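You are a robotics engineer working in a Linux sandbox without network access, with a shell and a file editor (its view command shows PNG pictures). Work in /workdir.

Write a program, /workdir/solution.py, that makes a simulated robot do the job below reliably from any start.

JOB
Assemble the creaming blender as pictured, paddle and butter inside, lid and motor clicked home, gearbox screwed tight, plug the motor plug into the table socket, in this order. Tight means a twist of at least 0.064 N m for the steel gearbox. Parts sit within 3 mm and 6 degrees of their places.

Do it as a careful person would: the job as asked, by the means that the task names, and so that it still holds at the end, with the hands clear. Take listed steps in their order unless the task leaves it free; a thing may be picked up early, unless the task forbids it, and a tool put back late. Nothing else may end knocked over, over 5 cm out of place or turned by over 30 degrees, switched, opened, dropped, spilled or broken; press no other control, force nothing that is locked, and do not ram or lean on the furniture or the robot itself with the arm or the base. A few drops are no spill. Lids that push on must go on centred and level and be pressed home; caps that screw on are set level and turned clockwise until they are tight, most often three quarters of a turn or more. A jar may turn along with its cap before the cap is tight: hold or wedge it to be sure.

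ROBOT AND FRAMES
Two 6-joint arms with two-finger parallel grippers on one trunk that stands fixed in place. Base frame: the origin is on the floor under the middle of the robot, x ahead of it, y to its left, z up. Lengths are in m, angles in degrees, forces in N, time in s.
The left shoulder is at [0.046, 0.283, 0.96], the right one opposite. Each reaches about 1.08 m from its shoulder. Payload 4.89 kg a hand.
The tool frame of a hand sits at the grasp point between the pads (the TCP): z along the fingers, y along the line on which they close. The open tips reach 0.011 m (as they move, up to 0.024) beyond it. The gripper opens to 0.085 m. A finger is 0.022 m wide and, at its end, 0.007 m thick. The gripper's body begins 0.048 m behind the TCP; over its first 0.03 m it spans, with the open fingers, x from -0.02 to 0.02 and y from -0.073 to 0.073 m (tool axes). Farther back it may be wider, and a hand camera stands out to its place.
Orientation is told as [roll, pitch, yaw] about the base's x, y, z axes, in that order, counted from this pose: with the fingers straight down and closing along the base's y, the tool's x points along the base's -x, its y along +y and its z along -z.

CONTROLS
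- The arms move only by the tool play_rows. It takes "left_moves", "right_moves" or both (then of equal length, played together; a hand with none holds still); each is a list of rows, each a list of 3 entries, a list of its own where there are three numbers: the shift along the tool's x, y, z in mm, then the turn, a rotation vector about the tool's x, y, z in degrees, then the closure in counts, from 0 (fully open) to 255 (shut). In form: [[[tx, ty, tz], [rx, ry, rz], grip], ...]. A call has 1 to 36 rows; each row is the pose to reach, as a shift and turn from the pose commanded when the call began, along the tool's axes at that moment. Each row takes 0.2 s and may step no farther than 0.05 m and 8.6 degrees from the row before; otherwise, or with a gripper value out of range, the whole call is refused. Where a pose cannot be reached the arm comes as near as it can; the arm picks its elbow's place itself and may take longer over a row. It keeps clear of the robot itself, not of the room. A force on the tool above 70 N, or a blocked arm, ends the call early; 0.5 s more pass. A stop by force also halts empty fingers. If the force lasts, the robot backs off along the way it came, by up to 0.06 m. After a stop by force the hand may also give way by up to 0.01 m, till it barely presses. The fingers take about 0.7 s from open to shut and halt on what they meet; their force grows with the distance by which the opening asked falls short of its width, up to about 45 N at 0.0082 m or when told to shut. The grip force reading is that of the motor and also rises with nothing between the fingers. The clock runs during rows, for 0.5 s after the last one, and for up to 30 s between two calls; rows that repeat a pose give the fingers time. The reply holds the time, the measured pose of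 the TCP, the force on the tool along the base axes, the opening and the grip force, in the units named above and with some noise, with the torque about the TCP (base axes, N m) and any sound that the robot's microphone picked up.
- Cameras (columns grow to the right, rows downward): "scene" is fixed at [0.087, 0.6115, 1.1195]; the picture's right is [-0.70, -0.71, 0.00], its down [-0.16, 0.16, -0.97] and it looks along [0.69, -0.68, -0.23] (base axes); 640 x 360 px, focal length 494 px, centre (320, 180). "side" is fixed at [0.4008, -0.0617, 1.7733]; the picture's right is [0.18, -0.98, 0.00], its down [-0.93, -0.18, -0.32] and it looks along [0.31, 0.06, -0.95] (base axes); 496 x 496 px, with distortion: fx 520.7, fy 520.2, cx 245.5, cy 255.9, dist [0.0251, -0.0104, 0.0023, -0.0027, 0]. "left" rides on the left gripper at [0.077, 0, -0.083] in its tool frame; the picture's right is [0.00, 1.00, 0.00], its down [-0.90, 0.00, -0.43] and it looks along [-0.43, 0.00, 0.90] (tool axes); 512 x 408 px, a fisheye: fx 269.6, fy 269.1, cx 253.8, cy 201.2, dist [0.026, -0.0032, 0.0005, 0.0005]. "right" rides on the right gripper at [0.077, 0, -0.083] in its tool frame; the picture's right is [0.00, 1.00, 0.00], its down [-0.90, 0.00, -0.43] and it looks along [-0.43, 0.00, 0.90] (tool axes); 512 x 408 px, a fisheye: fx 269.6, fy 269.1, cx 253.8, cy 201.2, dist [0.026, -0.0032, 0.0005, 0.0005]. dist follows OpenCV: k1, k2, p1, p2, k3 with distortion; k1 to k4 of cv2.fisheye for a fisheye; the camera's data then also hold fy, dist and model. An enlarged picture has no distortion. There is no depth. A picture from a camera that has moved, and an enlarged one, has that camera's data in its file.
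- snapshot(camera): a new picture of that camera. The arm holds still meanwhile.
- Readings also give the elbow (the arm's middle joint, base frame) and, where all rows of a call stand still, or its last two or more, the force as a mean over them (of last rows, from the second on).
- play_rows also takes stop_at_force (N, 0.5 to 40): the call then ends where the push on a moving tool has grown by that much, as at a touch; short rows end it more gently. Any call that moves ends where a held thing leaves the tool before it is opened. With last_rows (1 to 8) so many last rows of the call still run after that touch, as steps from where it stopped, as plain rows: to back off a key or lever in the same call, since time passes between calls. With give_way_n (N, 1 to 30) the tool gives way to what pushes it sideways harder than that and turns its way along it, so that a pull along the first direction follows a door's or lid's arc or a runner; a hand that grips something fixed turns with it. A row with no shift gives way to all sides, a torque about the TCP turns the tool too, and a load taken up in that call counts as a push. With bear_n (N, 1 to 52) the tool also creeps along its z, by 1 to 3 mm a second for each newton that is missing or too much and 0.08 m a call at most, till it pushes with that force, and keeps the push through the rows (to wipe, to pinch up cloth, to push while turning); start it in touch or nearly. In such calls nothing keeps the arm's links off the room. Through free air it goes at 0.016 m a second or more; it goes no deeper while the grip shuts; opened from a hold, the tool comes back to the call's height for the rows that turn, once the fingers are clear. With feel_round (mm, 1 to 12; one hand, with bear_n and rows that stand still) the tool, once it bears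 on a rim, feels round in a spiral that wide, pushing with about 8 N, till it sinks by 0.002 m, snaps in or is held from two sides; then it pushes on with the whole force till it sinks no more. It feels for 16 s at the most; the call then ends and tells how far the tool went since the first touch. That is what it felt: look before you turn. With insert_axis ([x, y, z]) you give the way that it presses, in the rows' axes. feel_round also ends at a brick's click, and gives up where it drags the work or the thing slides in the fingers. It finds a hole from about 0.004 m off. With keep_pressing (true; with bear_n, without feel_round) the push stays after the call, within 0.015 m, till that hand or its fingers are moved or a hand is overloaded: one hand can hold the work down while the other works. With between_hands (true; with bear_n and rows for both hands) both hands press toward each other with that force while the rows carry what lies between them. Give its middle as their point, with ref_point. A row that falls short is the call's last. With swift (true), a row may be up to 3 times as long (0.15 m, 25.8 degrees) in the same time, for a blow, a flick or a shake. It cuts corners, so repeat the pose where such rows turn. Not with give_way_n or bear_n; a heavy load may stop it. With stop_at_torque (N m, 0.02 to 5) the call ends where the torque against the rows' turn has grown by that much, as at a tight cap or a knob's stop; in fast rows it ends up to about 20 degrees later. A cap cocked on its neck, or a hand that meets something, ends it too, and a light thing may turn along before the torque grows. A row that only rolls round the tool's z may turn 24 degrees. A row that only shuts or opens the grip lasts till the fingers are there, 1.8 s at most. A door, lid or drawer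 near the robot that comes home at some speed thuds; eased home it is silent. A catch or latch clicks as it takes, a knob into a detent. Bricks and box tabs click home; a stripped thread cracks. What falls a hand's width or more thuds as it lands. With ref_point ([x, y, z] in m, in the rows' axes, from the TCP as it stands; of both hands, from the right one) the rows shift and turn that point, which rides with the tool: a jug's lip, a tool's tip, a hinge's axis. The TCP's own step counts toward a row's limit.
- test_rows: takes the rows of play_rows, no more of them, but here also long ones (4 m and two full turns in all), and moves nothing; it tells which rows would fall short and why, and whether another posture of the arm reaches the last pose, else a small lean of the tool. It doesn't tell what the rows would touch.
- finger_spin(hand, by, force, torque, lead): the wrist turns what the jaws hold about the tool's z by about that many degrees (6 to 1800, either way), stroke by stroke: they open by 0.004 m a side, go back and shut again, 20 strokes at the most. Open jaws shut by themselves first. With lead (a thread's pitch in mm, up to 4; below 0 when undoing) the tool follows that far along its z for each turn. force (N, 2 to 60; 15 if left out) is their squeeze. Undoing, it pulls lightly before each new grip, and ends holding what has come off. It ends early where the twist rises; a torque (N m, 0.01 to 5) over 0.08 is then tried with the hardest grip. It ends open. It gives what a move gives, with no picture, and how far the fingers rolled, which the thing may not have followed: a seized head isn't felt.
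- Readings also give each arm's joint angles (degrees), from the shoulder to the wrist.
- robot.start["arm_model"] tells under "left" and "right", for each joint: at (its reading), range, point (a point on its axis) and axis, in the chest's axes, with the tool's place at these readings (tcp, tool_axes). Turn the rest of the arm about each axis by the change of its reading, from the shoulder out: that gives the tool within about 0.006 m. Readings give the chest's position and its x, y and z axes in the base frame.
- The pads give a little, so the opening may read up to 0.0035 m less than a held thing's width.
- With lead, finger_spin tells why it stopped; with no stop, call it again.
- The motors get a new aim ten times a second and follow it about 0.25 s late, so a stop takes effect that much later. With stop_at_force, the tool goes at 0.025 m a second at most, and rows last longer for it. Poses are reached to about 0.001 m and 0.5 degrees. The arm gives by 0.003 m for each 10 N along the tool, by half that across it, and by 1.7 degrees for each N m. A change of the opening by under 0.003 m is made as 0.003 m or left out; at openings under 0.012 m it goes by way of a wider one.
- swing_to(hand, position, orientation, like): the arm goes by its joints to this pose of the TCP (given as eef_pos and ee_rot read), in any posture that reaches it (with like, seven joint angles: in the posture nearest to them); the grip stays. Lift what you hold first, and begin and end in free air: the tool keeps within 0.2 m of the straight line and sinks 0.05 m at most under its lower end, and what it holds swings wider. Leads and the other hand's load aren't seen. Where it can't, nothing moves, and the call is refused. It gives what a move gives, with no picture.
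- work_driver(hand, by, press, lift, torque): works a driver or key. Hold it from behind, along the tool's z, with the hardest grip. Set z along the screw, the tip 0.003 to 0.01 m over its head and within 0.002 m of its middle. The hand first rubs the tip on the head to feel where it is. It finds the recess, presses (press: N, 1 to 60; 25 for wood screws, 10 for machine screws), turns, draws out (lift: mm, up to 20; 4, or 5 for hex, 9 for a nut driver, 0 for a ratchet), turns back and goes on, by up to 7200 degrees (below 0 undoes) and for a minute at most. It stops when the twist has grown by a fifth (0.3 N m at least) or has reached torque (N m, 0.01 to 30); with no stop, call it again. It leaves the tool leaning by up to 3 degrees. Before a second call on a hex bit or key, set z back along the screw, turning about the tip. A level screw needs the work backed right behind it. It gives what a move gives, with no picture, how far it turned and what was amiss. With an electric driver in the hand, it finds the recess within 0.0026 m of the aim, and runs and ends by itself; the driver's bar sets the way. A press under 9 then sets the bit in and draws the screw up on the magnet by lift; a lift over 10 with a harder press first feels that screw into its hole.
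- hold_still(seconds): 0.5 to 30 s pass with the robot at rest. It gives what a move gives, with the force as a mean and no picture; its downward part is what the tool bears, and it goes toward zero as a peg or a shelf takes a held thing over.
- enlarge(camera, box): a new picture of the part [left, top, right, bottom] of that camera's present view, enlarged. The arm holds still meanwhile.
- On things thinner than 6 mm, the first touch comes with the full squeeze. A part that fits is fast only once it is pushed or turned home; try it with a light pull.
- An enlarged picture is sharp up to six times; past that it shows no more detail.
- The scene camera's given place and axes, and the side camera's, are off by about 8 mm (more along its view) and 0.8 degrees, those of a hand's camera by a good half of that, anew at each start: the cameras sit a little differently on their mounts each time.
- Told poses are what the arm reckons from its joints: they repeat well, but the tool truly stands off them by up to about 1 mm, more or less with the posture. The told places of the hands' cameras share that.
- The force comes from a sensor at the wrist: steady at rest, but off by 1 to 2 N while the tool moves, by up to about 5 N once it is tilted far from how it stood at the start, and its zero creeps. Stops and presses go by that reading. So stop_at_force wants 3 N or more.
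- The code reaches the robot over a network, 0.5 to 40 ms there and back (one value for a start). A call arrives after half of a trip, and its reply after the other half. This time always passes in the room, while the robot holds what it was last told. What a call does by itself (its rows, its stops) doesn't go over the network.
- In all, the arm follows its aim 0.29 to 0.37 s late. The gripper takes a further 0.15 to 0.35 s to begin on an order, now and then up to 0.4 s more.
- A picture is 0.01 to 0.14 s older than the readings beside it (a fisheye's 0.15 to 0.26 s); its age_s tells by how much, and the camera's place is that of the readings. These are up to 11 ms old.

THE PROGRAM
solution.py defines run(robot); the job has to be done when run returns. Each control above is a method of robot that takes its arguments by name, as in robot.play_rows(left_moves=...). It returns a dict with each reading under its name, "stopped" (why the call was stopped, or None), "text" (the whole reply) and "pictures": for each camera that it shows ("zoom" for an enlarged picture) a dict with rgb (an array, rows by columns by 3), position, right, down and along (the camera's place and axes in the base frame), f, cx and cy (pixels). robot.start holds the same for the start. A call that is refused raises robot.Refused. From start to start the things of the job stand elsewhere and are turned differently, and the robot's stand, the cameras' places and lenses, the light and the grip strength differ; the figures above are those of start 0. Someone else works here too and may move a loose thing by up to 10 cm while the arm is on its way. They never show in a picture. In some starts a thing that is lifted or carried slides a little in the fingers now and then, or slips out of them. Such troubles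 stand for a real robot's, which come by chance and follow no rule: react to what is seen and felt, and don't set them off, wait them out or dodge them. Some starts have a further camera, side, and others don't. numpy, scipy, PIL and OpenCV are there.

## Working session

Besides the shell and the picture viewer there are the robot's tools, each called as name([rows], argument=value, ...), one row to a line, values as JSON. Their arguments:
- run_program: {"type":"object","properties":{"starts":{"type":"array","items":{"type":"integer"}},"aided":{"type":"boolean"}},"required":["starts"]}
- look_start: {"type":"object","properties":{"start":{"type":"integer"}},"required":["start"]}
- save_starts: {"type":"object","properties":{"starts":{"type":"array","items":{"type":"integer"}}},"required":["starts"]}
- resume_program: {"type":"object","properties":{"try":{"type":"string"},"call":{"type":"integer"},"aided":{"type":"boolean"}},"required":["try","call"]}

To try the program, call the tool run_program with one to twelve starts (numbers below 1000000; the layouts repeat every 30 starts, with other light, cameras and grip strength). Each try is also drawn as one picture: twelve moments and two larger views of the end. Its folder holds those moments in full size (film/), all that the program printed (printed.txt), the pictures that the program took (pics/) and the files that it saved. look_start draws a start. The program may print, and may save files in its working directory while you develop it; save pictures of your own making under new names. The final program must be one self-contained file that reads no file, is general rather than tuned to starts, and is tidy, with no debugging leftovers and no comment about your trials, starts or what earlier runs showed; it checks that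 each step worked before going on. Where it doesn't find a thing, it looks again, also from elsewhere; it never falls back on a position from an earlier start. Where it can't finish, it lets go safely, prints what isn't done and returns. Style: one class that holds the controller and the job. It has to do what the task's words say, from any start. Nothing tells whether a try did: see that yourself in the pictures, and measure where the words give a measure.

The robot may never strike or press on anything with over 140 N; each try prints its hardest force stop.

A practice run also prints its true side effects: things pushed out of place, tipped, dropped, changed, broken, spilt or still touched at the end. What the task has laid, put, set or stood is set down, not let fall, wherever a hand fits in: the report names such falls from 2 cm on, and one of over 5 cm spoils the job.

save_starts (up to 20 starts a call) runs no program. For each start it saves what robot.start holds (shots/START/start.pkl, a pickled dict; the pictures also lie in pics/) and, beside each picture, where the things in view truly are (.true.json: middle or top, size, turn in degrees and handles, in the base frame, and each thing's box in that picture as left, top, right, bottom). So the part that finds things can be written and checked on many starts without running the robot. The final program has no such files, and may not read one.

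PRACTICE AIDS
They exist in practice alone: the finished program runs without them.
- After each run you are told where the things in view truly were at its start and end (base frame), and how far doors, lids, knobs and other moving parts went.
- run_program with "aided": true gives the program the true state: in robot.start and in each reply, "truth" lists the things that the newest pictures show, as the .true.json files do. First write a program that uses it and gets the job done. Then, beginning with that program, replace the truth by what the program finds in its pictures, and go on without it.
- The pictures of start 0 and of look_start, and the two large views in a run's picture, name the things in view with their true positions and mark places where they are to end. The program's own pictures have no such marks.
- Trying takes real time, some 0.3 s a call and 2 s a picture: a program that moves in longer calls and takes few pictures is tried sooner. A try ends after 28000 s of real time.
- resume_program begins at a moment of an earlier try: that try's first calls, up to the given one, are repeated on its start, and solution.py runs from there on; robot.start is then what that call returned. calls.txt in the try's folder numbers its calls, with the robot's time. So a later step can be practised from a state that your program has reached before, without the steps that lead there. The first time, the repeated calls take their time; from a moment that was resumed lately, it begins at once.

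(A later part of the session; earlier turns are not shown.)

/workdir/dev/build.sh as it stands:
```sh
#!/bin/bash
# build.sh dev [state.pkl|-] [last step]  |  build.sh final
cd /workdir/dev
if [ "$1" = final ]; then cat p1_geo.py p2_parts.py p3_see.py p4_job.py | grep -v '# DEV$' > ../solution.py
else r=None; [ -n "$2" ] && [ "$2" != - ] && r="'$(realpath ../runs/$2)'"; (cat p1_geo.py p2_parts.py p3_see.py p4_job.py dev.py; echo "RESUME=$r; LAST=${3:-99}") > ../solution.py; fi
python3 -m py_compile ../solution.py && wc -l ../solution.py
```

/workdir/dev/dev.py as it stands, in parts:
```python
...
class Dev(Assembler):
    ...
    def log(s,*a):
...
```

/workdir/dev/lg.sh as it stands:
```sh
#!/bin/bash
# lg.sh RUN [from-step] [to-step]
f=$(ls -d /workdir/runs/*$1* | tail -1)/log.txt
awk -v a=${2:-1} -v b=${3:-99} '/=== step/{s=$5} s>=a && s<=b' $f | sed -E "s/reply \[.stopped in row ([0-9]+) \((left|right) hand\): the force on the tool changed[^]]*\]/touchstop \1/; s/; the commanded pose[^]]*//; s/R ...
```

resume_program(try="054_start2004", call=131, aided=true)

```text
start 2004: the program ran to its end; ended at 406 s after 62 calls; force stops 0; side effects: none; picture: runs/055_start2004/film.png
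truly, at the start (base frame, m): round creaming tub middle [0.801, 0.055, 0.782], turned 54.0 degrees; creaming paddle middle [0.963, 0.211, 0.786], turned 65.0 degrees; butter cube middle [0.897, 0.312, 0.757], turned -108.0 degrees; butter cube middle [0.876, 0.262, 0.757], turned -117.0 degrees; creaming tub lid middle [1.004, 0.083, 0.757], turned 139.0 degrees; steel gearbox middle [0.687, -0.019, 0.763], turned -114.0 degrees; blender motor middle [0.883, -0.115, 0.766], turned 96.0 degrees; motor plug middle [0.579, 0.014, 0.749], turned -134.0 degrees; table socket middle [0.637, -0.135, 0.784], turned -135.0 degrees; motor cord middle [0.691, -0.123, 0.752]; motor holder middle [0.764, -0.099, 0.75], turned -135.0 degrees
truly, at the end (base frame, m): round creaming tub middle [0.8, 0.054, 0.782], turned 51.0 degrees; creaming paddle middle [0.801, 0.054, 0.792], turned 47.0 degrees; butter cube middle [0.781, 0.072, 0.759], turned 46.0 degrees; butter cube middle [0.822, 0.034, 0.759], turned 137.0 degrees; creaming tub lid middle [0.8, 0.054, 0.832], turned 136.0 degrees; steel gearbox middle [0.8, 0.054, 0.852], turned 73.0 degrees; blender motor middle [0.8, 0.054, 0.954], turned 139.0 degrees; motor plug middle [0.624, -0.122, 0.784], turned -135.0 degrees; table socket middle [0.637, -0.135, 0.784], turned -135.0 degrees
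truly, parts that move: pink cake box right inner wall turns from 90 (shut) to 0 (open) degrees: 0 at the start, 0 to 0 on the way, 0 at the end; pink cake box right wall top turns from 90 (shut) to 0 (open) degrees: -0 at the start, -0 to -0 on the way, -0 at the end; pink cake box right outer wall turns from 90 (shut) to 0 (open) degrees: -0 at the start, -0 to -0 on the way, -0 at the end; pink cake box right back ear turns from 90 (shut) to 0 (open) degrees: 0 at the start, 0 to 0 on the way, 0 at the end; pink cake box right lid wing turns from 90 (shut) to 0 (open) degrees: 0 at the start, 0 to 0 on the way, 0 at the end; pink cake box right front ear turns from 90 (shut) to 0 (open) degrees: -0 at the start, -0 to -0 on the way, -0 at the end
The blender is assembled and plugged in.
```

```bash
cd /workdir; dev/lg.sh 055_start2004 0 | grep -v touchstop
```

```text
#131 === step 8 click the motor in
#131 grip motor inf None
#131 push motor 11.35 right [0.8398 -0.1714 0.7958] [0.4152 0.1112 -0.9029] [0.054 0.0935 0. ]
#134 measure motor q 0.76 moved [-0.2 -1.5 1.6] [-0.1 0.5 0.1] ERR [0.1 -2.6 0.5] tilt 92.5/92
#142 measure motor q 0.05 moved [0.6 0.9 0.1] [0. -0.1 0.7] ERR [16.7 11.7 1.6] tilt 92.4/92
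#145 detect motor 3 [0.76 0.26 0.16] 1 92
#145 grip motor 2.58 ('right', ([10., 73., 32., 110., 71., 24.]), 20)
#147 measure motor q 0.83 moved [0.9 0.8 0.4] [0. 0.5 0.3] ERR [1.7 -1.8 1.8] tilt 92.5/92
#150 grasp motor 0.0512 35.7
#151 lifted [0.1, -0.8, -5.3] [0.11, -0.01, -0.01] [0.98 -0.2 -0.05]
#153 held motor q 0.57 moved [0.3 0.5 1. ] [0. -1.2 -0.2] ERR [1.3 -1.1 1.5] tilt 28.6/29
#155 measure gearbox q 0.70 moved [-0.1 -2.7 0.9] [0. 0. 0.] ERR [0.7 -1.5 0.9] tilt 0.0/0
#157 held motor q 0.64 moved [0.2 0 -0.4] [0. -0.1 0.1] ERR [0.8 -0.9 0.9] tilt 0.4/1
#159 touch motor 1.0
#160 reply ['heard: snap'] [0.2, 0.8, 21.5]
#160 press 26 True
#164 measure motor q 0.63 moved [0.6 0.3 -0.2] [0 0. -0.] ERR [1.4 -1.3 0.7] tilt 0.0/0
#164 === step 9 plug the motor in
#164 grip plug 2.94 ('left', ([23., 36., 114., 169., 83., -21.]), 20)
#167 measure plug q 0.09 moved [0.5 -2.2 1.2] [1.5 -1.5 4.4] ERR [-10.3 3.4 0.1] tilt 2.1/90
#170 detect plug 4 [0.72 0.52 0.2 0.19] 2 0
#170 grip plug 2.7 ('left', ([32., 39., 105., 159., 104., 43.]), 20)
#172 measure plug q 0.77 moved [-0.2 0. 0.2] [-0.6 0.4 -0.8] ERR [-0.4 -0.7 0.3] tilt 0.7/90
#175 grasp plug 0.036 35.1
#176 lifted [-0.8, -0.4, -2.2] [0.07, -0.21, 0.01] [0.01 0.01 1. ]
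#178 held plug q 0.71 moved [-1.5 -0.2 0.9] [-0.5 -0.9 0 ] ERR [0.1 -0.4 0. ] tilt 0.9/91
#180 measure socket q 0.76 moved [0.6 0.2 1.4] [0 0. -0.3] ERR [-0.4 0. -0.4] tilt 0.0/90
#182 held plug q 0.67 moved [-0.4 0.2 0.6] [-0.5 -1.4 -0.2] ERR [0.2 -1.3 -0.4] tilt 1.5/90
#184 touch plug 11.3
#185 press 26 False
#186 reply ['heard: snap'] [-23.1, 24.2, 1.9]
#186 press 34 True
#190 measure plug q 0.62 moved [0.3 -0.6 0. ] [-0.2 -0.1 -0.3] ERR [-0.1 -0.4 0.2] tilt 0.2/90
#193 measure motor q 0.56 moved [-2.2 -0.1 -1.4] [0. 0 0.] ERR [-0.9 -1.4 -0.7] tilt 0.0/0
#193 end
```

```bash
cd /workdir; dev/build.sh dev; cat > dev/sum.sh <<'E'
#!/bin/bash
cd /workdir; for d in runs/$1_*; do echo "$d: $(grep -h 'touch' $d/log.txt | grep -v reply | awk '{printf "%s=%s ", substr($4,1,2),$NF}') tight:$(grep -c 'tight route' $d/log.txt) leant:$(grep -c leant $d/log.txt) minq:$(grep -E ' (measure|held) ' $d/log.txt | grep -o ' q [0-9.]*' | awk '$2>0.25{print $2}' | sort -n | head -2 | tr '\n' ' ')"; grep -h '!!!\|DROP\|push ' $d/log.txt | cut -c1-150; done
E
chmod +x dev/sum.sh
```

```text
1723 ../solution.py
```

run_program(starts=[3008,3009,3010,3011,3012,3013,3014,3015,3016,3017,3018,3019], aided=true)

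```text
start 3008: the program ran to its end; ended at 391 s after 193 calls; force stops 0; side effects: none; picture: runs/056_start3008/film.png
truly, at the start (base frame, m): round creaming tub middle [0.881, 0.01, 0.782], turned 10.0 degrees; creaming paddle middle [0.776, 0.263, 0.786], turned -57.0 degrees; butter cube middle [0.663, 0.235, 0.757], turned -75.0 degrees; butter cube middle [0.673, 0.182, 0.757], turned -84.0 degrees; creaming tub lid middle [0.923, 0.225, 0.757], turned 159.0 degrees; steel gearbox middle [0.686, -0.106, 0.763], turned 86.0 degrees; blender motor middle [0.711, 0.089, 0.766], turned 56.0 degrees; motor plug middle [0.697, -0.18, 0.749], turned -90.0 degrees; table socket middle [0.846, -0.245, 0.784], turned -90.0 degrees; butter plate middle [0.668, 0.209, 0.744], turned -80.0 degrees; brownie middle [0.73, 0.38, 0.752], turned -96.0 degrees; motor cord middle [0.77, -0.123, 0.745]
truly, at the end (base frame, m): round creaming tub middle [0.879, 0.09, 0.782], turned 18.0 degrees; creaming paddle middle [0.879, 0.09, 0.792], turned -53.0 degrees; butter cube middle [0.859, 0.073, 0.759], turned -143.0 degrees; butter cube middle [0.903, 0.107, 0.759], turned 37.0 degrees; creaming tub lid middle [0.879, 0.09, 0.832], turned 136.0 degrees; steel gearbox middle [0.879, 0.09, 0.852], turned -77.0 degrees; blender motor middle [0.879, 0.09, 0.954], turned -156.0 degrees; motor plug middle [0.827, -0.245, 0.784], turned -90.0 degrees; table socket middle [0.846, -0.245, 0.784], turned -90.0 degrees; pink cake box right front ear middle [0.661, 0.551, 0.741], turned to -0.0 degrees (shut 90.0, open 0.0); brownie middle [0.73, 0.38, 0.752], turned -96.0 degrees; pink cake box right inner wall middle [0.733, 0.474, 0.741], turned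 to 0.0 degrees (shut 90.0, open 0.0); pink cake box right wall top middle [0.733, 0.505, 0.741], turned to -0.0 degrees (shut 90.0, open 0.0); pink cake box right outer wall middle [0.733, 0.537, 0.741], turned to -0.0 degrees (shut 90.0, open 0.0); butter plate middle [0.668, 0.209, 0.744], turned -80.0 degrees
truly, parts that move: pink cake box right inner wall turns from 90 (shut) to 0 (open) degrees: 0 at the start, 0 to 0 on the way, 0 at the end; pink cake box right wall top turns from 90 (shut) to 0 (open) degrees: -0 at the start, -0 to -0 on the way, -0 at the end; pink cake box right outer wall turns from 90 (shut) to 0 (open) degrees: -0 at the start, -0 to -0 on the way, -0 at the end; pink cake box right front ear turns from 90 (shut) to 0 (open) degrees: -0 at the start, -0 to -0 on the way, -0 at the end; pink cake box right back ear turns from 90 (shut) to 0 (open) degrees: 0 at the start, 0 to 0 on the way, 0 at the end; pink cake box right lid wing turns from 90 (shut) to 0 (open) degrees: 0 at the start, 0 to 0 on the way, 0 at the end
The blender is assembled and plugged in.

start 3009: the program ran to its end; ended at 369 s after 179 calls; force stops 0; side effects: none; picture: runs/056_start3009/film.png
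truly, at the start (base frame, m): round creaming tub middle [0.79, 0.077, 0.782], turned -90.0 degrees; creaming paddle middle [0.939, 0.069, 0.786], turned -106.0 degrees; butter cube middle [0.666, 0.146, 0.757], turned -89.0 degrees; butter cube middle [0.662, 0.093, 0.757], turned -98.0 degrees; creaming tub lid middle [0.925, 0.242, 0.757], turned -93.0 degrees; steel gearbox middle [0.805, -0.085, 0.763], turned -107.0 degrees; blender motor middle [0.678, -0.126, 0.766], turned -37.0 degrees; motor plug middle [0.705, -0.277, 0.749], turned -88.0 degrees; table socket middle [0.846, -0.245, 0.784], turned -90.0 degrees; butter plate middle [0.664, 0.119, 0.744], turned -94.0 degrees; brownie middle [0.73, 0.38, 0.752], turned -96.0 degrees; motor cord middle [0.752, -0.271, 0.751]
truly, at the end (base frame, m): round creaming tub middle [0.791, 0.076, 0.782], turned -90.0 degrees; creaming paddle middle [0.792, 0.076, 0.792], turned -110.0 degrees; butter cube middle [0.765, 0.085, 0.759], turned 70.0 degrees; butter cube middle [0.818, 0.067, 0.759], turned -20.0 degrees; creaming tub lid middle [0.791, 0.076, 0.832], turned -103.0 degrees; steel gearbox middle [0.791, 0.076, 0.852], turned 97.0 degrees; blender motor middle [0.791, 0.076, 0.954], turned -153.0 degrees; motor plug middle [0.827, -0.245, 0.784], turned -90.0 degrees; table socket middle [0.846, -0.245, 0.784], turned -90.0 degrees; pink cake box right front ear middle [0.661, 0.551, 0.741], turned to -0.0 degrees (shut 90.0, open 0.0); brownie middle [0.73, 0.38, 0.752], turned -96.0 degrees; pink cake box right inner wall middle [0.733, 0.474, 0.741], turned to 0.0 degrees (shut 90.0, open 0.0); pink cake box right wall top middle [0.733, 0.505, 0.741], turned to -0.0 degrees (shut 90.0, open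 0.0); pink cake box right outer wall middle [0.733, 0.537, 0.741], turned to -0.0 degrees (shut 90.0, open 0.0)
truly, parts that move: pink cake box right inner wall turns from 90 (shut) to 0 (open) degrees: 0 at the start, 0 to 0 on the way, 0 at the end; pink cake box right wall top turns from 90 (shut) to 0 (open) degrees: -0 at the start, -0 to -0 on the way, -0 at the end; pink cake box right outer wall turns from 90 (shut) to 0 (open) degrees: -0 at the start, -0 to -0 on the way, -0 at the end; pink cake box right front ear turns from 90 (shut) to 0 (open) degrees: -0 at the start, -0 to -0 on the way, -0 at the end; pink cake box right lid wing turns from 90 (shut) to 0 (open) degrees: 0 at the start, 0 to 0 on the way, 0 at the end; pink cake box right back ear turns from 90 (shut) to 0 (open) degrees: 0 at the start, 0 to 0 on the way, 0 at the end
The blender is assembled and plugged in.

start 3010: the program ran to its end; ended at 428 s after 202 calls; force stops 0; side effects: none; picture: runs/056_start3010/film.png
truly, at the start (base frame, m): round creaming tub middle [1.009, 0.142, 0.782], turned 89.0 degrees; creaming paddle middle [0.845, 0.352, 0.786], turned -69.0 degrees; butter cube middle [0.735, 0.358, 0.757], turned -94.0 degrees; butter cube middle [0.727, 0.304, 0.757], turned -103.0 degrees; creaming tub lid middle [0.974, 0.391, 0.757], turned 71.0 degrees; steel gearbox middle [0.848, 0.249, 0.763], turned -10.0 degrees; blender motor middle [0.778, 0.082, 0.765], turned 137.0 degrees; motor plug middle [0.757, -0.12, 0.749], turned -99.0 degrees; table socket middle [0.896, -0.145, 0.784], turned -90.0 degrees; butter plate middle [0.731, 0.331, 0.744], turned -99.0 degrees; brownie middle [0.78, 0.48, 0.752], turned -96.0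 degrees; pink cake box right inner wall middle [0.783, 0.574, 0.741], turned to 0.0 degrees (shut 90.0, open 0.0)
truly, at the end (base frame, m): round creaming tub middle [0.715, 0.185, 0.782], turned 88.0 degrees; creaming paddle middle [0.716, 0.185, 0.792], turned -83.0 degrees; butter cube middle [0.69, 0.182, 0.759], turned 97.0 degrees; butter cube middle [0.743, 0.187, 0.759], turned -174.0 degrees; creaming tub lid middle [0.715, 0.185, 0.832], turned 48.0 degrees; steel gearbox middle [0.715, 0.185, 0.852], turned -174.0 degrees; blender motor middle [0.715, 0.185, 0.954], turned -169.0 degrees; motor plug middle [0.877, -0.145, 0.784], turned -90.0 degrees; table socket middle [0.896, -0.145, 0.784], turned -90.0 degrees; butter plate middle [0.731, 0.331, 0.744], turned -99.0 degrees
truly, parts that move: pink cake box right inner wall turns from 90 (shut) to 0 (open) degrees: 0 at the start, 0 to 0 on the way, 0 at the end; pink cake box right wall top turns from 90 (shut) to 0 (open) degrees: -0 at the start, -0 to -0 on the way, -0 at the end; pink cake box right outer wall turns from 90 (shut) to 0 (open) degrees: -0 at the start, -0 to -0 on the way, -0 at the end; pink cake box right back ear turns from 90 (shut) to 0 (open) degrees: 0 at the start, 0 to 0 on the way, 0 at the end; pink cake box right lid wing turns from 90 (shut) to 0 (open) degrees: 0 at the start, 0 to 0 on the way, 0 at the end; pink cake box right front ear turns from 90 (shut) to 0 (open) degrees: -0 at the start, -0 to -0 on the way, -0 at the end
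The blender is assembled and plugged in.

start 3011: the program ran to its end; ended at 350 s after 179 calls; force stops 0; side effects: none; picture: runs/056_start3011/film.png
truly, at the start (base frame, m): round creaming tub middle [0.836, 0.123, 0.782], turned -180.0 degrees; creaming paddle middle [0.89, 0.44, 0.786], turned -178.0 degrees; butter cube middle [0.707, 0.245, 0.757], turned -85.0 degrees; butter cube middle [0.707, 0.191, 0.757], turned -94.0 degrees; creaming tub lid middle [0.939, 0.272, 0.757], turned -88.0 degrees; steel gearbox middle [0.719, 0.102, 0.763], turned -50.0 degrees; blender motor middle [0.936, -0.048, 0.838], turned -83.0 degrees; motor plug middle [0.731, -0.123, 0.749], turned -83.0 degrees; table socket middle [0.846, -0.145, 0.784], turned -90.0 degrees; motor cord middle [0.881, -0.165, 0.792]; butter plate middle [0.707, 0.218, 0.744], turned -90.0 degrees; brownie middle [0.73, 0.48, 0.752], turned -96.0 degrees; motor holder middle [0.936, -0.048, 0.75], turned -83.0 degrees
truly, at the end (base frame, m): round creaming tub middle [0.836, 0.122, 0.782], turned -179.0 degrees; creaming paddle middle [0.836, 0.122, 0.792], turned 161.0 degrees; butter cube middle [0.827, 0.096, 0.759], turned -109.0 degrees; butter cube middle [0.845, 0.148, 0.759], turned 70.0 degrees; creaming tub lid middle [0.836, 0.122, 0.832], turned -100.0 degrees; steel gearbox middle [0.836, 0.122, 0.852], turned 99.0 degrees; blender motor middle [0.836, 0.122, 0.954], turned -73.0 degrees; motor plug middle [0.827, -0.145, 0.784], turned -90.0 degrees; table socket middle [0.846, -0.145, 0.784], turned -90.0 degrees; brownie middle [0.73, 0.48, 0.752], turned -96.0 degrees
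truly, parts that move: pink cake box right inner wall turns from 90 (shut) to 0 (open) degrees: 0 at the start, 0 to 0 on the way, 0 at the end; pink cake box right lid wing turns from 90 (shut) to 0 (open) degrees: 0 at the start, 0 to 0 on the way, 0 at the end; pink cake box right wall top turns from 90 (shut) to 0 (open) degrees: -0 at the start, -0 to -0 on the way, -0 at the end; pink cake box right back ear turns from 90 (shut) to 0 (open) degrees: 0 at the start, 0 to 0 on the way, 0 at the end; pink cake box right outer wall turns from 90 (shut) to 0 (open) degrees: -0 at the start, -0 to -0 on the way, -0 at the end; pink cake box right front ear turns from 90 (shut) to 0 (open) degrees: -0 at the start, -0 to -0 on the way, -0 at the end
The blender is assembled and plugged in.

start 3012: the program ran to its end; ended at 348 s after 172 calls; force stops 0; side effects: none; picture: runs/056_start3012/film.png
truly, at the start (base frame, m): round creaming tub middle [0.719, -0.042, 0.782], turned 139.0 degrees; creaming paddle middle [0.776, 0.203, 0.786], turned -83.0 degrees; butter cube middle [0.654, 0.231, 0.757], turned -90.0 degrees; butter cube middle [0.65, 0.177, 0.757], turned -99.0 degrees; creaming tub lid middle [0.905, 0.21, 0.757], turned -163.0 degrees; steel gearbox middle [0.924, 0.05, 0.763], turned 19.0 degrees; blender motor middle [0.897, -0.098, 0.838], turned -82.0 degrees; motor plug middle [0.693, -0.176, 0.749], turned -82.0 degrees; table socket middle [0.846, -0.245, 0.784], turned -90.0 degrees; butter plate middle [0.652, 0.204, 0.744], turned -95.0 degrees; brownie middle [0.73, 0.38, 0.752], turned -96.0 degrees; pink cake box right inner wall middle [0.733, 0.474, 0.741], turned to 0.0 degrees (shut 90.0, open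 0.0); motor cord middle [0.833, -0.23, 0.785]; pink cake box right wall top middle [0.733, 0.505, 0.741], turned to -0.0 degrees (shut 90.0, open 0.0); pink cake box right front ear middle [0.661, 0.551, 0.741], turned to -0.0 degrees (shut 90.0, open 0.0); pink cake box right outer wall middle [0.733, 0.537, 0.741], turned to -0.0 degrees (shut 90.0, open 0.0)
truly, at the end (base frame, m): round creaming tub middle [0.718, -0.041, 0.782], turned 137.0 degrees; creaming paddle middle [0.719, -0.041, 0.792], turned -102.0 degrees; butter cube middle [0.746, -0.047, 0.759], turned -12.0 degrees; butter cube middle [0.692, -0.035, 0.759], turned 78.0 degrees; creaming tub lid middle [0.718, -0.041, 0.832], turned 176.0 degrees; steel gearbox middle [0.718, -0.041, 0.852], turned 179.0 degrees; blender motor middle [0.718, -0.041, 0.954], turned -53.0 degrees; motor plug middle [0.827, -0.245, 0.784], turned -90.0 degrees; table socket middle [0.846, -0.245, 0.784], turned -90.0 degrees; pink cake box right front ear middle [0.661, 0.551, 0.741], turned to -0.0 degrees (shut 90.0, open 0.0); brownie middle [0.73, 0.38, 0.752], turned -96.0 degrees; pink cake box right inner wall middle [0.733, 0.474, 0.741], turned to 0.0 degrees (shut 90.0, open 0.0); pink cake box right wall top middle [0.733, 0.505, 0.741], turned to -0.0 degrees (shut 90.0, open 0.0); butter plate middle [0.652, 0.204, 0.744], turned -95.0 degrees; pink cake box right outer wall middle [0.733, 0.537, 0.741], turned to -0.0 degrees (shut 90.0, open 0.0)
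truly, parts that move: pink cake box right inner wall turns from 90 (shut) to 0 (open) degrees: 0 at the start, 0 to 0 on the way, 0 at the end; pink cake box right wall top turns from 90 (shut) to 0 (open) degrees: -0 at the start, -0 to -0 on the way, -0 at the end; pink cake box right front ear turns from 90 (shut) to 0 (open) degrees: -0 at the start, -0 to -0 on the way, -0 at the end; pink cake box right outer wall turns from 90 (shut) to 0 (open) degrees: -0 at the start, -0 to -0 on the way, -0 at the end; pink cake box right back ear turns from 90 (shut) to 0 (open) degrees: 0 at the start, 0 to 0 on the way, 0 at the end; pink cake box right lid wing turns from 90 (shut) to 0 (open) degrees: 0 at the start, 0 to 0 on the way, 0 at the end
The blender is assembled and plugged in.

start 3013: the program ran to its end; ended at 415 s after 207 calls; force stops 0; side effects: none; picture: runs/056_start3013/film.png
truly, at the start (base frame, m): round creaming tub middle [0.897, 0.017, 0.782], turned 7.0 degrees; creaming paddle middle [0.656, -0.008, 0.786], turned 28.0 degrees; butter cube middle [0.674, 0.158, 0.757], turned -107.0 degrees; butter cube middle [0.654, 0.108, 0.757], turned -116.0 degrees; creaming tub lid middle [0.834, 0.227, 0.757], turned 46.0 degrees; steel gearbox middle [0.73, -0.099, 0.763], turned -159.0 degrees; blender motor middle [0.85, -0.132, 0.838], turned -98.0 degrees; motor plug middle [0.632, -0.152, 0.749], turned -98.0 degrees; table socket middle [0.846, -0.245, 0.784], turned -90.0 degrees; butter plate middle [0.664, 0.133, 0.744], turned -112.0 degrees; motor cord middle [0.8, -0.217, 0.785]; brownie middle [0.73, 0.38, 0.752], turned -96.0 degrees
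truly, at the end (base frame, m): round creaming tub middle [0.857, 0.041, 0.782], turned -4.0 degrees; creaming paddle middle [0.857, 0.041, 0.792], turned -11.0 degrees; butter cube middle [0.851, 0.015, 0.759], turned -102.0 degrees; butter cube middle [0.861, 0.067, 0.759], turned -11.0 degrees; creaming tub lid middle [0.857, 0.041, 0.832], turned 32.0 degrees; steel gearbox middle [0.857, 0.041, 0.852], turned 57.0 degrees; blender motor middle [0.857, 0.041, 0.954], turned -87.0 degrees; motor plug middle [0.827, -0.245, 0.784], turned -90.0 degrees; table socket middle [0.846, -0.245, 0.784], turned -90.0 degrees; pink cake box right front ear middle [0.661, 0.551, 0.741], turned to -0.0 degrees (shut 90.0, open 0.0); brownie middle [0.73, 0.38, 0.752], turned -96.0 degrees; pink cake box right inner wall middle [0.733, 0.474, 0.741], turned to 0.0 degrees (shut 90.0, open 0.0); pink cake box right wall top middle [0.733, 0.505, 0.741], turned to -0.0 degrees (shut 90.0, open 0.0); pink cake box right outer wall middle [0.733, 0.537, 0.741], turned to -0.0 degrees (shut 90.0, open 0.0)
truly, parts that move: pink cake box right inner wall turns from 90 (shut) to 0 (open) degrees: 0 at the start, 0 to 0 on the way, 0 at the end; pink cake box right wall top turns from 90 (shut) to 0 (open) degrees: -0 at the start, -0 to -0 on the way, -0 at the end; pink cake box right outer wall turns from 90 (shut) to 0 (open) degrees: -0 at the start, -0 to -0 on the way, -0 at the end; pink cake box right front ear turns from 90 (shut) to 0 (open) degrees: -0 at the start, -0 to -0 on the way, -0 at the end; pink cake box right back ear turns from 90 (shut) to 0 (open) degrees: 0 at the start, 0 to 0 on the way, 0 at the end; pink cake box right lid wing turns from 90 (shut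) to 0 (open) degrees: 0 at the start, 0 to 0 on the way, 0 at the end
The blender is assembled and plugged in.

start 3014: the program ran to its end; ended at 452 s after 220 calls; force stops 0; side effects: none; picture: runs/056_start3014/film.png
truly, at the start (base frame, m): round creaming tub middle [0.747, 0.019, 0.782], turned -6.0 degrees; creaming paddle middle [0.766, 0.184, 0.786], turned -57.0 degrees; butter cube middle [0.65, 0.251, 0.757], turned -93.0 degrees; butter cube middle [0.643, 0.197, 0.757], turned -102.0 degrees; creaming tub lid middle [0.938, 0.185, 0.757], turned 106.0 degrees; steel gearbox middle [0.624, -0.074, 0.763], turned 94.0 degrees; blender motor middle [0.93, 0.004, 0.765], turned 85.0 degrees; motor plug middle [0.688, -0.18, 0.749], turned -88.0 degrees; table socket middle [0.846, -0.245, 0.784], turned -90.0 degrees; butter plate middle [0.646, 0.224, 0.744], turned -98.0 degrees; brownie middle [0.73, 0.38, 0.752], turned -96.0 degrees
truly, at the end (base frame, m): round creaming tub middle [0.746, 0.022, 0.782], turned -5.0 degrees; creaming paddle middle [0.746, 0.022, 0.792], turned -69.0 degrees; butter cube middle [0.719, 0.013, 0.759], turned -160.0 degrees; butter cube middle [0.772, 0.032, 0.759], turned -70.0 degrees; creaming tub lid middle [0.746, 0.022, 0.832], turned 89.0 degrees; steel gearbox middle [0.746, 0.022, 0.852], turned -77.0 degrees; blender motor middle [0.746, 0.022, 0.954], turned -162.0 degrees; motor plug middle [0.827, -0.245, 0.784], turned -90.0 degrees; table socket middle [0.846, -0.245, 0.784], turned -90.0 degrees; pink cake box right front ear middle [0.661, 0.551, 0.741], turned to -0.0 degrees (shut 90.0, open 0.0); brownie middle [0.73, 0.38, 0.752], turned -96.0 degrees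; butter plate middle [0.646, 0.224, 0.744], turned -98.0 degrees; pink cake box right inner wall middle [0.733, 0.474, 0.741], turned to 0.0 degrees (shut 90.0, open 0.0); pink cake box right wall top middle [0.733, 0.505, 0.741], turned to -0.0 degrees (shut 90.0, open 0.0); pink cake box right outer wall middle [0.733, 0.537, 0.741], turned to -0.0 degrees (shut 90.0, open 0.0)
truly, parts that move: pink cake box right inner wall turns from 90 (shut) to 0 (open) degrees: 0 at the start, 0 to 0 on the way, 0 at the end; pink cake box right wall top turns from 90 (shut) to 0 (open) degrees: -0 at the start, -0 to -0 on the way, -0 at the end; pink cake box right outer wall turns from 90 (shut) to 0 (open) degrees: -0 at the start, -0 to -0 on the way, -0 at the end; pink cake box right front ear turns from 90 (shut) to 0 (open) degrees: -0 at the start, -0 to -0 on the way, -0 at the end; pink cake box right back ear turns from 90 (shut) to 0 (open) degrees: 0 at the start, 0 to 0 on the way, 0 at the end; pink cake box right lid wing turns from 90 (shut) to 0 (open) degrees: 0 at the start, 0 to 0 on the way, 0 at the end
Could not click the motor in: the fingers met something on their way to the motor.
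The blender is assembled and plugged in.

start 3015: the program ran to its end; ended at 343 s after 173 calls; force stops 0; side effects: none; picture: runs/056_start3015/film.png
truly, at the start (base frame, m): round creaming tub middle [0.705, 0.042, 0.782], turned -87.0 degrees; creaming paddle middle [0.687, 0.309, 0.786], turned -173.0 degrees; butter cube middle [0.685, 0.216, 0.757], turned -82.0 degrees; butter cube middle [0.688, 0.162, 0.757], turned -91.0 degrees; creaming tub lid middle [0.902, 0.192, 0.757], turned -76.0 degrees; steel gearbox middle [0.731, -0.11, 0.763], turned -57.0 degrees; blender motor middle [0.988, -0.017, 0.765], turned 164.0 degrees; motor plug middle [0.697, -0.18, 0.749], turned -90.0 degrees; table socket middle [0.846, -0.245, 0.784], turned -90.0 degrees; motor cord middle [0.842, -0.229, 0.752]; butter plate middle [0.687, 0.189, 0.744], turned -87.0 degrees; brownie middle [0.73, 0.38, 0.752], turned -96.0 degrees; motor holder middle [0.91, -0.13, 0.75], turned -90.0 degrees
truly, at the end (base frame, m): round creaming tub middle [0.703, 0.043, 0.782], turned -87.0 degrees; creaming paddle middle [0.703, 0.043, 0.792], turned 160.0 degrees; butter cube middle [0.694, 0.017, 0.759], turned -110.0 degrees; butter cube middle [0.712, 0.068, 0.759], turned 70.0 degrees; creaming tub lid middle [0.703, 0.043, 0.832], turned -87.0 degrees; steel gearbox middle [0.703, 0.043, 0.852], turned 112.0 degrees; blender motor middle [0.703, 0.043, 0.954], turned -139.0 degrees; motor plug middle [0.827, -0.245, 0.784], turned -90.0 degrees; table socket middle [0.846, -0.245, 0.784], turned -90.0 degrees; pink cake box right front ear middle [0.661, 0.551, 0.741], turned to -0.0 degrees (shut 90.0, open 0.0); brownie middle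 [0.73, 0.38, 0.752], turned -96.0 degrees; pink cake box right inner wall middle [0.733, 0.474, 0.741], turned to 0.0 degrees (shut 90.0, open 0.0); pink cake box right wall top middle [0.733, 0.505, 0.741], turned to -0.0 degrees (shut 90.0, open 0.0); pink cake box right outer wall middle [0.733, 0.537, 0.741], turned to -0.0 degrees (shut 90.0, open 0.0)
truly, parts that move: pink cake box right inner wall turns from 90 (shut) to 0 (open) degrees: 0 at the start, 0 to 0 on the way, 0 at the end; pink cake box right wall top turns from 90 (shut) to 0 (open) degrees: -0 at the start, -0 to -0 on the way, -0 at the end; pink cake box right outer wall turns from 90 (shut) to 0 (open) degrees: -0 at the start, -0 to -0 on the way, -0 at the end; pink cake box right front ear turns from 90 (shut) to 0 (open) degrees: -0 at the start, -0 to -0 on the way, -0 at the end; pink cake box right back ear turns from 90 (shut) to 0 (open) degrees: 0 at the start, 0 to 0 on the way, 0 at the end; pink cake box right lid wing turns from 90 (shut) to 0 (open) degrees: 0 at the start, 0 to 0 on the way, 0 at the end
The blender is assembled and plugged in.

start 3016: the program ran to its end; ended at 352 s after 175 calls; force stops 0; side effects: none; picture: runs/056_start3016/film.png
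truly, at the start (base frame, m): round creaming tub middle [0.81, 0.02, 0.782], turned -90.0 degrees; creaming paddle middle [0.846, 0.209, 0.786], turned -93.0 degrees; butter cube middle [0.67, 0.256, 0.757], turned -66.0 degrees; butter cube middle [0.688, 0.205, 0.757], turned -75.0 degrees; creaming tub lid middle [0.957, 0.194, 0.757], turned -13.0 degrees; steel gearbox middle [0.681, 0.014, 0.763], turned -78.0 degrees; blender motor middle [0.744, -0.133, 0.765], turned -75.0 degrees; motor plug middle [0.749, -0.251, 0.749], turned -111.0 degrees; table socket middle [0.846, -0.245, 0.784], turned -90.0 degrees; butter plate middle [0.679, 0.231, 0.744], turned -71.0 degrees; brownie middle [0.73, 0.38, 0.752], turned -96.0 degrees
truly, at the end (base frame, m): round creaming tub middle [0.808, 0.018, 0.782], turned -91.0 degrees; creaming paddle middle [0.808, 0.018, 0.792], turned -111.0 degrees; butter cube middle [0.834, 0.008, 0.759], turned -22.0 degrees; butter cube middle [0.783, 0.027, 0.759], turned 68.0 degrees; creaming tub lid middle [0.808, 0.018, 0.832], turned -27.0 degrees; steel gearbox middle [0.808, 0.018, 0.852], turned 98.0 degrees; blender motor middle [0.808, 0.018, 0.954], turned -149.0 degrees; motor plug middle [0.827, -0.245, 0.784], turned -90.0 degrees; table socket middle [0.846, -0.245, 0.784], turned -90.0 degrees; pink cake box right front ear middle [0.661, 0.551, 0.741], turned to -0.0 degrees (shut 90.0, open 0.0); brownie middle [0.73, 0.38, 0.752], turned -96.0 degrees; pink cake box right inner wall middle [0.733, 0.474, 0.741], turned to 0.0 degrees (shut 90.0, open 0.0); pink cake box right wall top middle [0.733, 0.505, 0.741], turned to -0.0 degrees (shut 90.0, open 0.0); butter plate middle [0.679, 0.231, 0.744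], turned -71.0 degrees; pink cake box right outer wall middle [0.733, 0.537, 0.741], turned to -0.0 degrees (shut 90.0, open 0.0)
truly, parts that move: pink cake box right inner wall turns from 90 (shut) to 0 (open) degrees: 0 at the start, 0 to 0 on the way, 0 at the end; pink cake box right wall top turns from 90 (shut) to 0 (open) degrees: -0 at the start, -0 to -0 on the way, -0 at the end; pink cake box right outer wall turns from 90 (shut) to 0 (open) degrees: -0 at the start, -0 to -0 on the way, -0 at the end; pink cake box right front ear turns from 90 (shut) to 0 (open) degrees: -0 at the start, -0 to -0 on the way, -0 at the end; pink cake box right back ear turns from 90 (shut) to 0 (open) degrees: 0 at the start, 0 to 0 on the way, 0 at the end; pink cake box right lid wing turns from 90 (shut) to 0 (open) degrees: 0 at the start, 0 to 0 on the way, 0 at the end
The blender is assembled and plugged in.

start 3017: the program ran to its end; ended at 579 s after 283 calls; force stops 0; side effects: none; picture: runs/056_start3017/film.png
truly, at the start (base frame, m): round creaming tub middle [0.902, 0.022, 0.782], turned -8.0 degrees; creaming paddle middle [0.651, -0.105, 0.786], turned -144.0 degrees; butter cube middle [0.664, 0.245, 0.757], turned -71.0 degrees; butter cube middle [0.678, 0.193, 0.757], turned -80.0 degrees; creaming tub lid middle [0.825, 0.232, 0.757], turned -19.0 degrees; steel gearbox middle [0.756, -0.065, 0.763], turned -172.0 degrees; blender motor middle [0.762, 0.034, 0.765], turned -35.0 degrees; motor plug middle [0.697, -0.18, 0.749], turned -90.0 degrees; table socket middle [0.846, -0.245, 0.784], turned -90.0 degrees; butter plate middle [0.671, 0.219, 0.744], turned -76.0 degrees; motor cord middle [0.803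, -0.165, 0.766]; brownie middle [0.73, 0.38, 0.752], turned -96.0 degrees
truly, at the end (base frame, m): round creaming tub middle [0.934, 0.373, 0.782], turned -2.0 degrees; creaming paddle middle [0.933, 0.373, 0.792], turned -173.0 degrees; butter cube middle [0.937, 0.346, 0.759], turned -83.0 degrees; butter cube middle [0.93, 0.4, 0.759], turned 7.0 degrees; creaming tub lid middle [0.934, 0.373, 0.832], turned -21.0 degrees; steel gearbox middle [0.934, 0.373, 0.852], turned 23.0 degrees; blender motor middle [0.934, 0.373, 0.954], turned -165.0 degrees; motor plug middle [0.827, -0.245, 0.784], turned -90.0 degrees; table socket middle [0.846, -0.245, 0.784], turned -90.0 degrees; pink cake box right front ear middle [0.661, 0.551, 0.741], turned to -0.0 degrees (shut 90.0, open 0.0); brownie middle [0.73, 0.38, 0.752], turned -96.0 degrees; pink cake box right inner wall middle [0.733, 0.474, 0.741], turned to 0.0 degrees (shut 90.0, open 0.0); pink cake box right wall top middle [0.733, 0.505, 0.741], turned to -0.0 degrees (shut 90.0, open 0.0); butter plate middle [0.671, 0.219, 0.744], turned -76.0 degrees; pink cake box right outer wall middle [0.733, 0.537, 0.741], turned to -0.0 degrees (shut 90.0, open 0.0)
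truly, parts that move: pink cake box right inner wall turns from 90 (shut) to 0 (open) degrees: 0 at the start, 0 to 0 on the way, 0 at the end; pink cake box right wall top turns from 90 (shut) to 0 (open) degrees: -0 at the start, -0 to -0 on the way, -0 at the end; pink cake box right outer wall turns from 90 (shut) to 0 (open) degrees: -0 at the start, -0 to -0 on the way, -0 at the end; pink cake box right front ear turns from 90 (shut) to 0 (open) degrees: -0 at the start, -0 to -0 on the way, -0 at the end; pink cake box right lid wing turns from 90 (shut) to 0 (open) degrees: 0 at the start, 0 to 0 on the way, 0 at the end; pink cake box right back ear turns from 90 (shut) to 0 (open) degrees: 0 at the start, 0 to 0 on the way, 0 at the end; pink cake box lid turns from 90 (shut) to 0 (open) degrees: -0 at the start, -0 to -0 on the way, -0 at the end; pink cake box tuck flap turns from 90 (shut) to 0 (open) degrees: -0 at the start, -0 to -0 on the way, -0 at the end
Could not set the gearbox on: the gearbox slipped out of the fingers.
The blender is assembled and plugged in.

start 3018: the program ran to its end; ended at 668 s after 282 calls; force stops 0; side effects: none; picture: runs/056_start3018/film.png
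truly, at the start (base frame, m): round creaming tub middle [0.868, 0.073, 0.782], turned -176.0 degrees; creaming paddle middle [0.773, 0.274, 0.786], turned 90.0 degrees; butter cube middle [0.65, 0.188, 0.757], turned -57.0 degrees; butter cube middle [0.676, 0.141, 0.757], turned -66.0 degrees; creaming tub lid middle [0.918, 0.276, 0.757], turned 125.0 degrees; steel gearbox middle [0.995, -0.018, 0.763], turned -65.0 degrees; blender motor middle [0.672, -0.035, 0.766], turned -124.0 degrees; motor plug middle [0.71, -0.266, 0.749], turned -88.0 degrees; table socket middle [0.846, -0.245, 0.784], turned -90.0 degrees; brownie middle [0.73, 0.38, 0.752], turned -96.0 degrees; butter plate middle [0.663, 0.165, 0.744], turned -62.0 degrees; pink cake box right inner wall middle [0.733, 0.474, 0.741], turned to 0.0 degrees (shut 90.0, open 0.0)
truly, at the end (base frame, m): round creaming tub middle [0.867, 0.073, 0.782], turned -177.0 degrees; creaming paddle middle [0.867, 0.073, 0.792], turned 129.0 degrees; butter cube middle [0.846, 0.054, 0.759], turned -141.0 degrees; butter cube middle [0.888, 0.09, 0.759], turned 40.0 degrees; creaming tub lid middle [0.867, 0.073, 0.832], turned 113.0 degrees; steel gearbox middle [0.867, 0.073, 0.852], turned 133.0 degrees; blender motor middle [0.867, 0.073, 0.954], turned -174.0 degrees; motor plug middle [0.827, -0.245, 0.784], turned -90.0 degrees; table socket middle [0.846, -0.245, 0.784], turned -90.0 degrees; pink cake box right front ear middle [0.661, 0.551, 0.741], turned to -0.0 degrees (shut 90.0, open 0.0); brownie middle [0.73, 0.38, 0.752], turned -96.0 degrees; pink cake box right inner wall middle [0.733, 0.474, 0.741], turned to 0.0 degrees (shut 90.0, open 0.0); pink cake box right wall top middle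 [0.733, 0.505, 0.741], turned to -0.0 degrees (shut 90.0, open 0.0); pink cake box right outer wall middle [0.733, 0.537, 0.741], turned to -0.0 degrees (shut 90.0, open 0.0)
truly, parts that move: pink cake box right inner wall turns from 90 (shut) to 0 (open) degrees: 0 at the start, 0 to 0 on the way, 0 at the end; pink cake box right wall top turns from 90 (shut) to 0 (open) degrees: -0 at the start, -0 to -0 on the way, -0 at the end; pink cake box right outer wall turns from 90 (shut) to 0 (open) degrees: -0 at the start, -0 to -0 on the way, -0 at the end; pink cake box right front ear turns from 90 (shut) to 0 (open) degrees: -0 at the start, -0 to -0 on the way, -0 at the end; pink cake box right back ear turns from 90 (shut) to 0 (open) degrees: 0 at the start, 0 to 0 on the way, 0 at the end; pink cake box right lid wing turns from 90 (shut) to 0 (open) degrees: 0 at the start, 0 to 0 on the way, 0 at the end
Could not set the gearbox on: the fingers did not close well on the gearbox.
Could not set the gearbox on: the gearbox was not found.
Could not click the motor in: the motor slipped out of the fingers.
The blender is assembled and plugged in.

start 3019: the program ran to its end; ended at 438 s after 216 calls; force stops 0; side effects: none; picture: runs/056_start3019/film.png
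truly, at the start (base frame, m): round creaming tub middle [0.776, 0.02, 0.782], turned 88.0 degrees; creaming paddle middle [0.902, 0.329, 0.786], turned -178.0 degrees; butter cube middle [0.644, 0.244, 0.757], turned -73.0 degrees; butter cube middle [0.655, 0.191, 0.757], turned -82.0 degrees; creaming tub lid middle [0.945, 0.185, 0.757], turned -90.0 degrees; steel gearbox middle [0.655, -0.005, 0.763], turned -135.0 degrees; blender motor middle [0.8, 0.151, 0.766], turned -140.0 degrees; motor plug middle [0.697, -0.18, 0.749], turned -90.0 degrees; table socket middle [0.846, -0.245, 0.784], turned -90.0 degrees; butter plate middle [0.65, 0.218, 0.744], turned -78.0 degrees; motor cord middle [0.829, -0.208, 0.745]
truly, at the end (base frame, m): round creaming tub middle [0.776, 0.018, 0.782], turned 89.0 degrees; creaming paddle middle [0.776, 0.018, 0.792], turned 162.0 degrees; butter cube middle [0.768, -0.008, 0.759], turned -109.0 degrees; butter cube middle [0.785, 0.043, 0.759], turned -19.0 degrees; creaming tub lid middle [0.776, 0.018, 0.832], turned -109.0 degrees; steel gearbox middle [0.776, 0.018, 0.852], turned 37.0 degrees; blender motor middle [0.776, 0.018, 0.954], turned 159.0 degrees; motor plug middle [0.827, -0.245, 0.784], turned -90.0 degrees; table socket middle [0.846, -0.245, 0.784], turned -90.0 degrees; pink cake box right front ear middle [0.661, 0.551, 0.741], turned to -0.0 degrees (shut 90.0, open 0.0); brownie middle [0.73, 0.38, 0.752], turned -96.0 degrees; pink cake box right inner wall middle [0.733, 0.474, 0.741], turned to 0.0 degrees (shut 90.0, open 0.0); butter plate middle [0.65, 0.218, 0.744], turned -78.0 degrees; pink cake box right wall top middle [0.733, 0.505, 0.741], turned to -0.0 degrees (shut 90.0,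 open 0.0); pink cake box right outer wall middle [0.733, 0.537, 0.741], turned to -0.0 degrees (shut 90.0, open 0.0)
truly, parts that move: pink cake box right inner wall turns from 90 (shut) to 0 (open) degrees: 0 at the start, 0 to 0 on the way, 0 at the end; pink cake box right wall top turns from 90 (shut) to 0 (open) degrees: -0 at the start, -0 to -0 on the way, -0 at the end; pink cake box right outer wall turns from 90 (shut) to 0 (open) degrees: -0 at the start, -0 to -0 on the way, -0 at the end; pink cake box right front ear turns from 90 (shut) to 0 (open) degrees: -0 at the start, -0 to -0 on the way, -0 at the end; pink cake box right lid wing turns from 90 (shut) to 0 (open) degrees: 0 at the start, 0 to 0 on the way, 0 at the end; pink cake box right back ear turns from 90 (shut) to 0 (open) degrees: 0 at the start, 0 to 0 on the way, 0 at the end
Could not click the motor in: the motor cannot be brought to its place in this grip.
The blender is assembled and plugged in.
```

```bash
cd /workdir; dev/sum.sh 056
```

```text
runs/056_start3008: pa=-1.0 bu=1.3 bu=2.1 li=0.3 ge=4.2 mo=0.3 pl=13.5  tight:0 leant:0 minq:0.38 0.51 
runs/056_start3009: pa=-0.5 bu=2.2 bu=2.3 li=1.0 ge=4.1 mo=0.8 pl=13.4  tight:0 leant:0 minq:0.48 0.53 
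runs/056_start3010: pa=-1.3 bu=2.5 bu=2.3 li=0.7 ge=4.1 mo=10.5 mo=11.3 pl=12.9  tight:0 leant:0 minq:0.41 0.47 
runs/056_start3011: pa=0.2 bu=2.6 bu=2.5 li=0.7 ge=4.1 mo=0.8 pl=13.6  tight:0 leant:0 minq:0.44 0.51 
runs/056_start3012: pa=-0.6 bu=2.5 bu=2.4 li=1.1 ge=4.0 mo=1.8 pl=13.6  tight:1 leant:0 minq:0.56 0.56 
runs/056_start3013: pa=-0.8 bu=4.4 bu=2.3 li=0.5 ge=17.5 ge=4.3 mo=11.2 mo=10.0 pl=13.9  tight:1 leant:0 minq:0.44 0.50 
runs/056_start3014: pa=-0.2 bu=3.0 bu=2.5 li=1.2 ge=4.3 mo=1.1 pl=12.4  tight:0 leant:0 minq:0.48 0.52 
#135 271s !!! RuntimeError('the fingers met something on their way to the motor')
runs/056_start3015: pa=0.0 bu=2.2 bu=1.9 li=1.4 ge=4.2 mo=0.8 pl=12.5  tight:0 leant:0 minq:0.48 0.51 
runs/056_start3016: pa=-0.6 bu=2.6 bu=1.7 li=1.1 ge=4.1 mo=1.1 pl=13.7  tight:0 leant:0 minq:0.50 0.51 
runs/056_start3017: pa=-1.0 bu=2.6 bu=2.4 li=0.7 ge=4.6 mo=0.3 pl=14.6 pl=13.7  tight:0 leant:0 minq:0.44 0.48 
#119 236s    DROP gearbox [ 0.757 -0.066  0.816]
#119 236s !!! RuntimeError('the gearbox slipped out of the fingers')
#212 426s push plug 4.31 right [ 0.8409 -0.3155  0.7671] [ 0.1986  0.2367 -0.9511] [-0.0827  0.0694  0.    ]
#225 463s push plug 4.92 right [ 0.8148 -0.1863  0.7671] [ 0.3043 -0.0537 -0.9511] [-0.0188 -0.1064  0.    ]
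runs/056_start3018: pa=-1.7 bu=2.7 bu=2.4 li=0.3 ge=3.8 mo=1.1 pl=13.8  tight:0 leant:0 minq:0.49 0.52 
#108 220s !!! RuntimeError('the fingers did not close well on the gearbox')
#127 245s push gearbox 7.96 left [1.0325 0.0899 0.7939] [ 0.509  -0.2939 -0.809 ] [-0.044  -0.0762  0.    ]
#159 346s !!! RuntimeError('the gearbox was not found')
#221 540s    DROP motor [ 0.695 -0.03   0.888]
#221 540s !!! RuntimeError('the motor slipped out of the fingers')
runs/056_start3019: pa=1.7 bu=2.3 bu=4.0 li=1.2 ge=4.0 mo=10.1 mo=1.3 pl=14.4  tight:0 leant:0 minq:0.54 0.56 
#138 279s !!! RuntimeError('the motor cannot be brought to its place in this grip')
```

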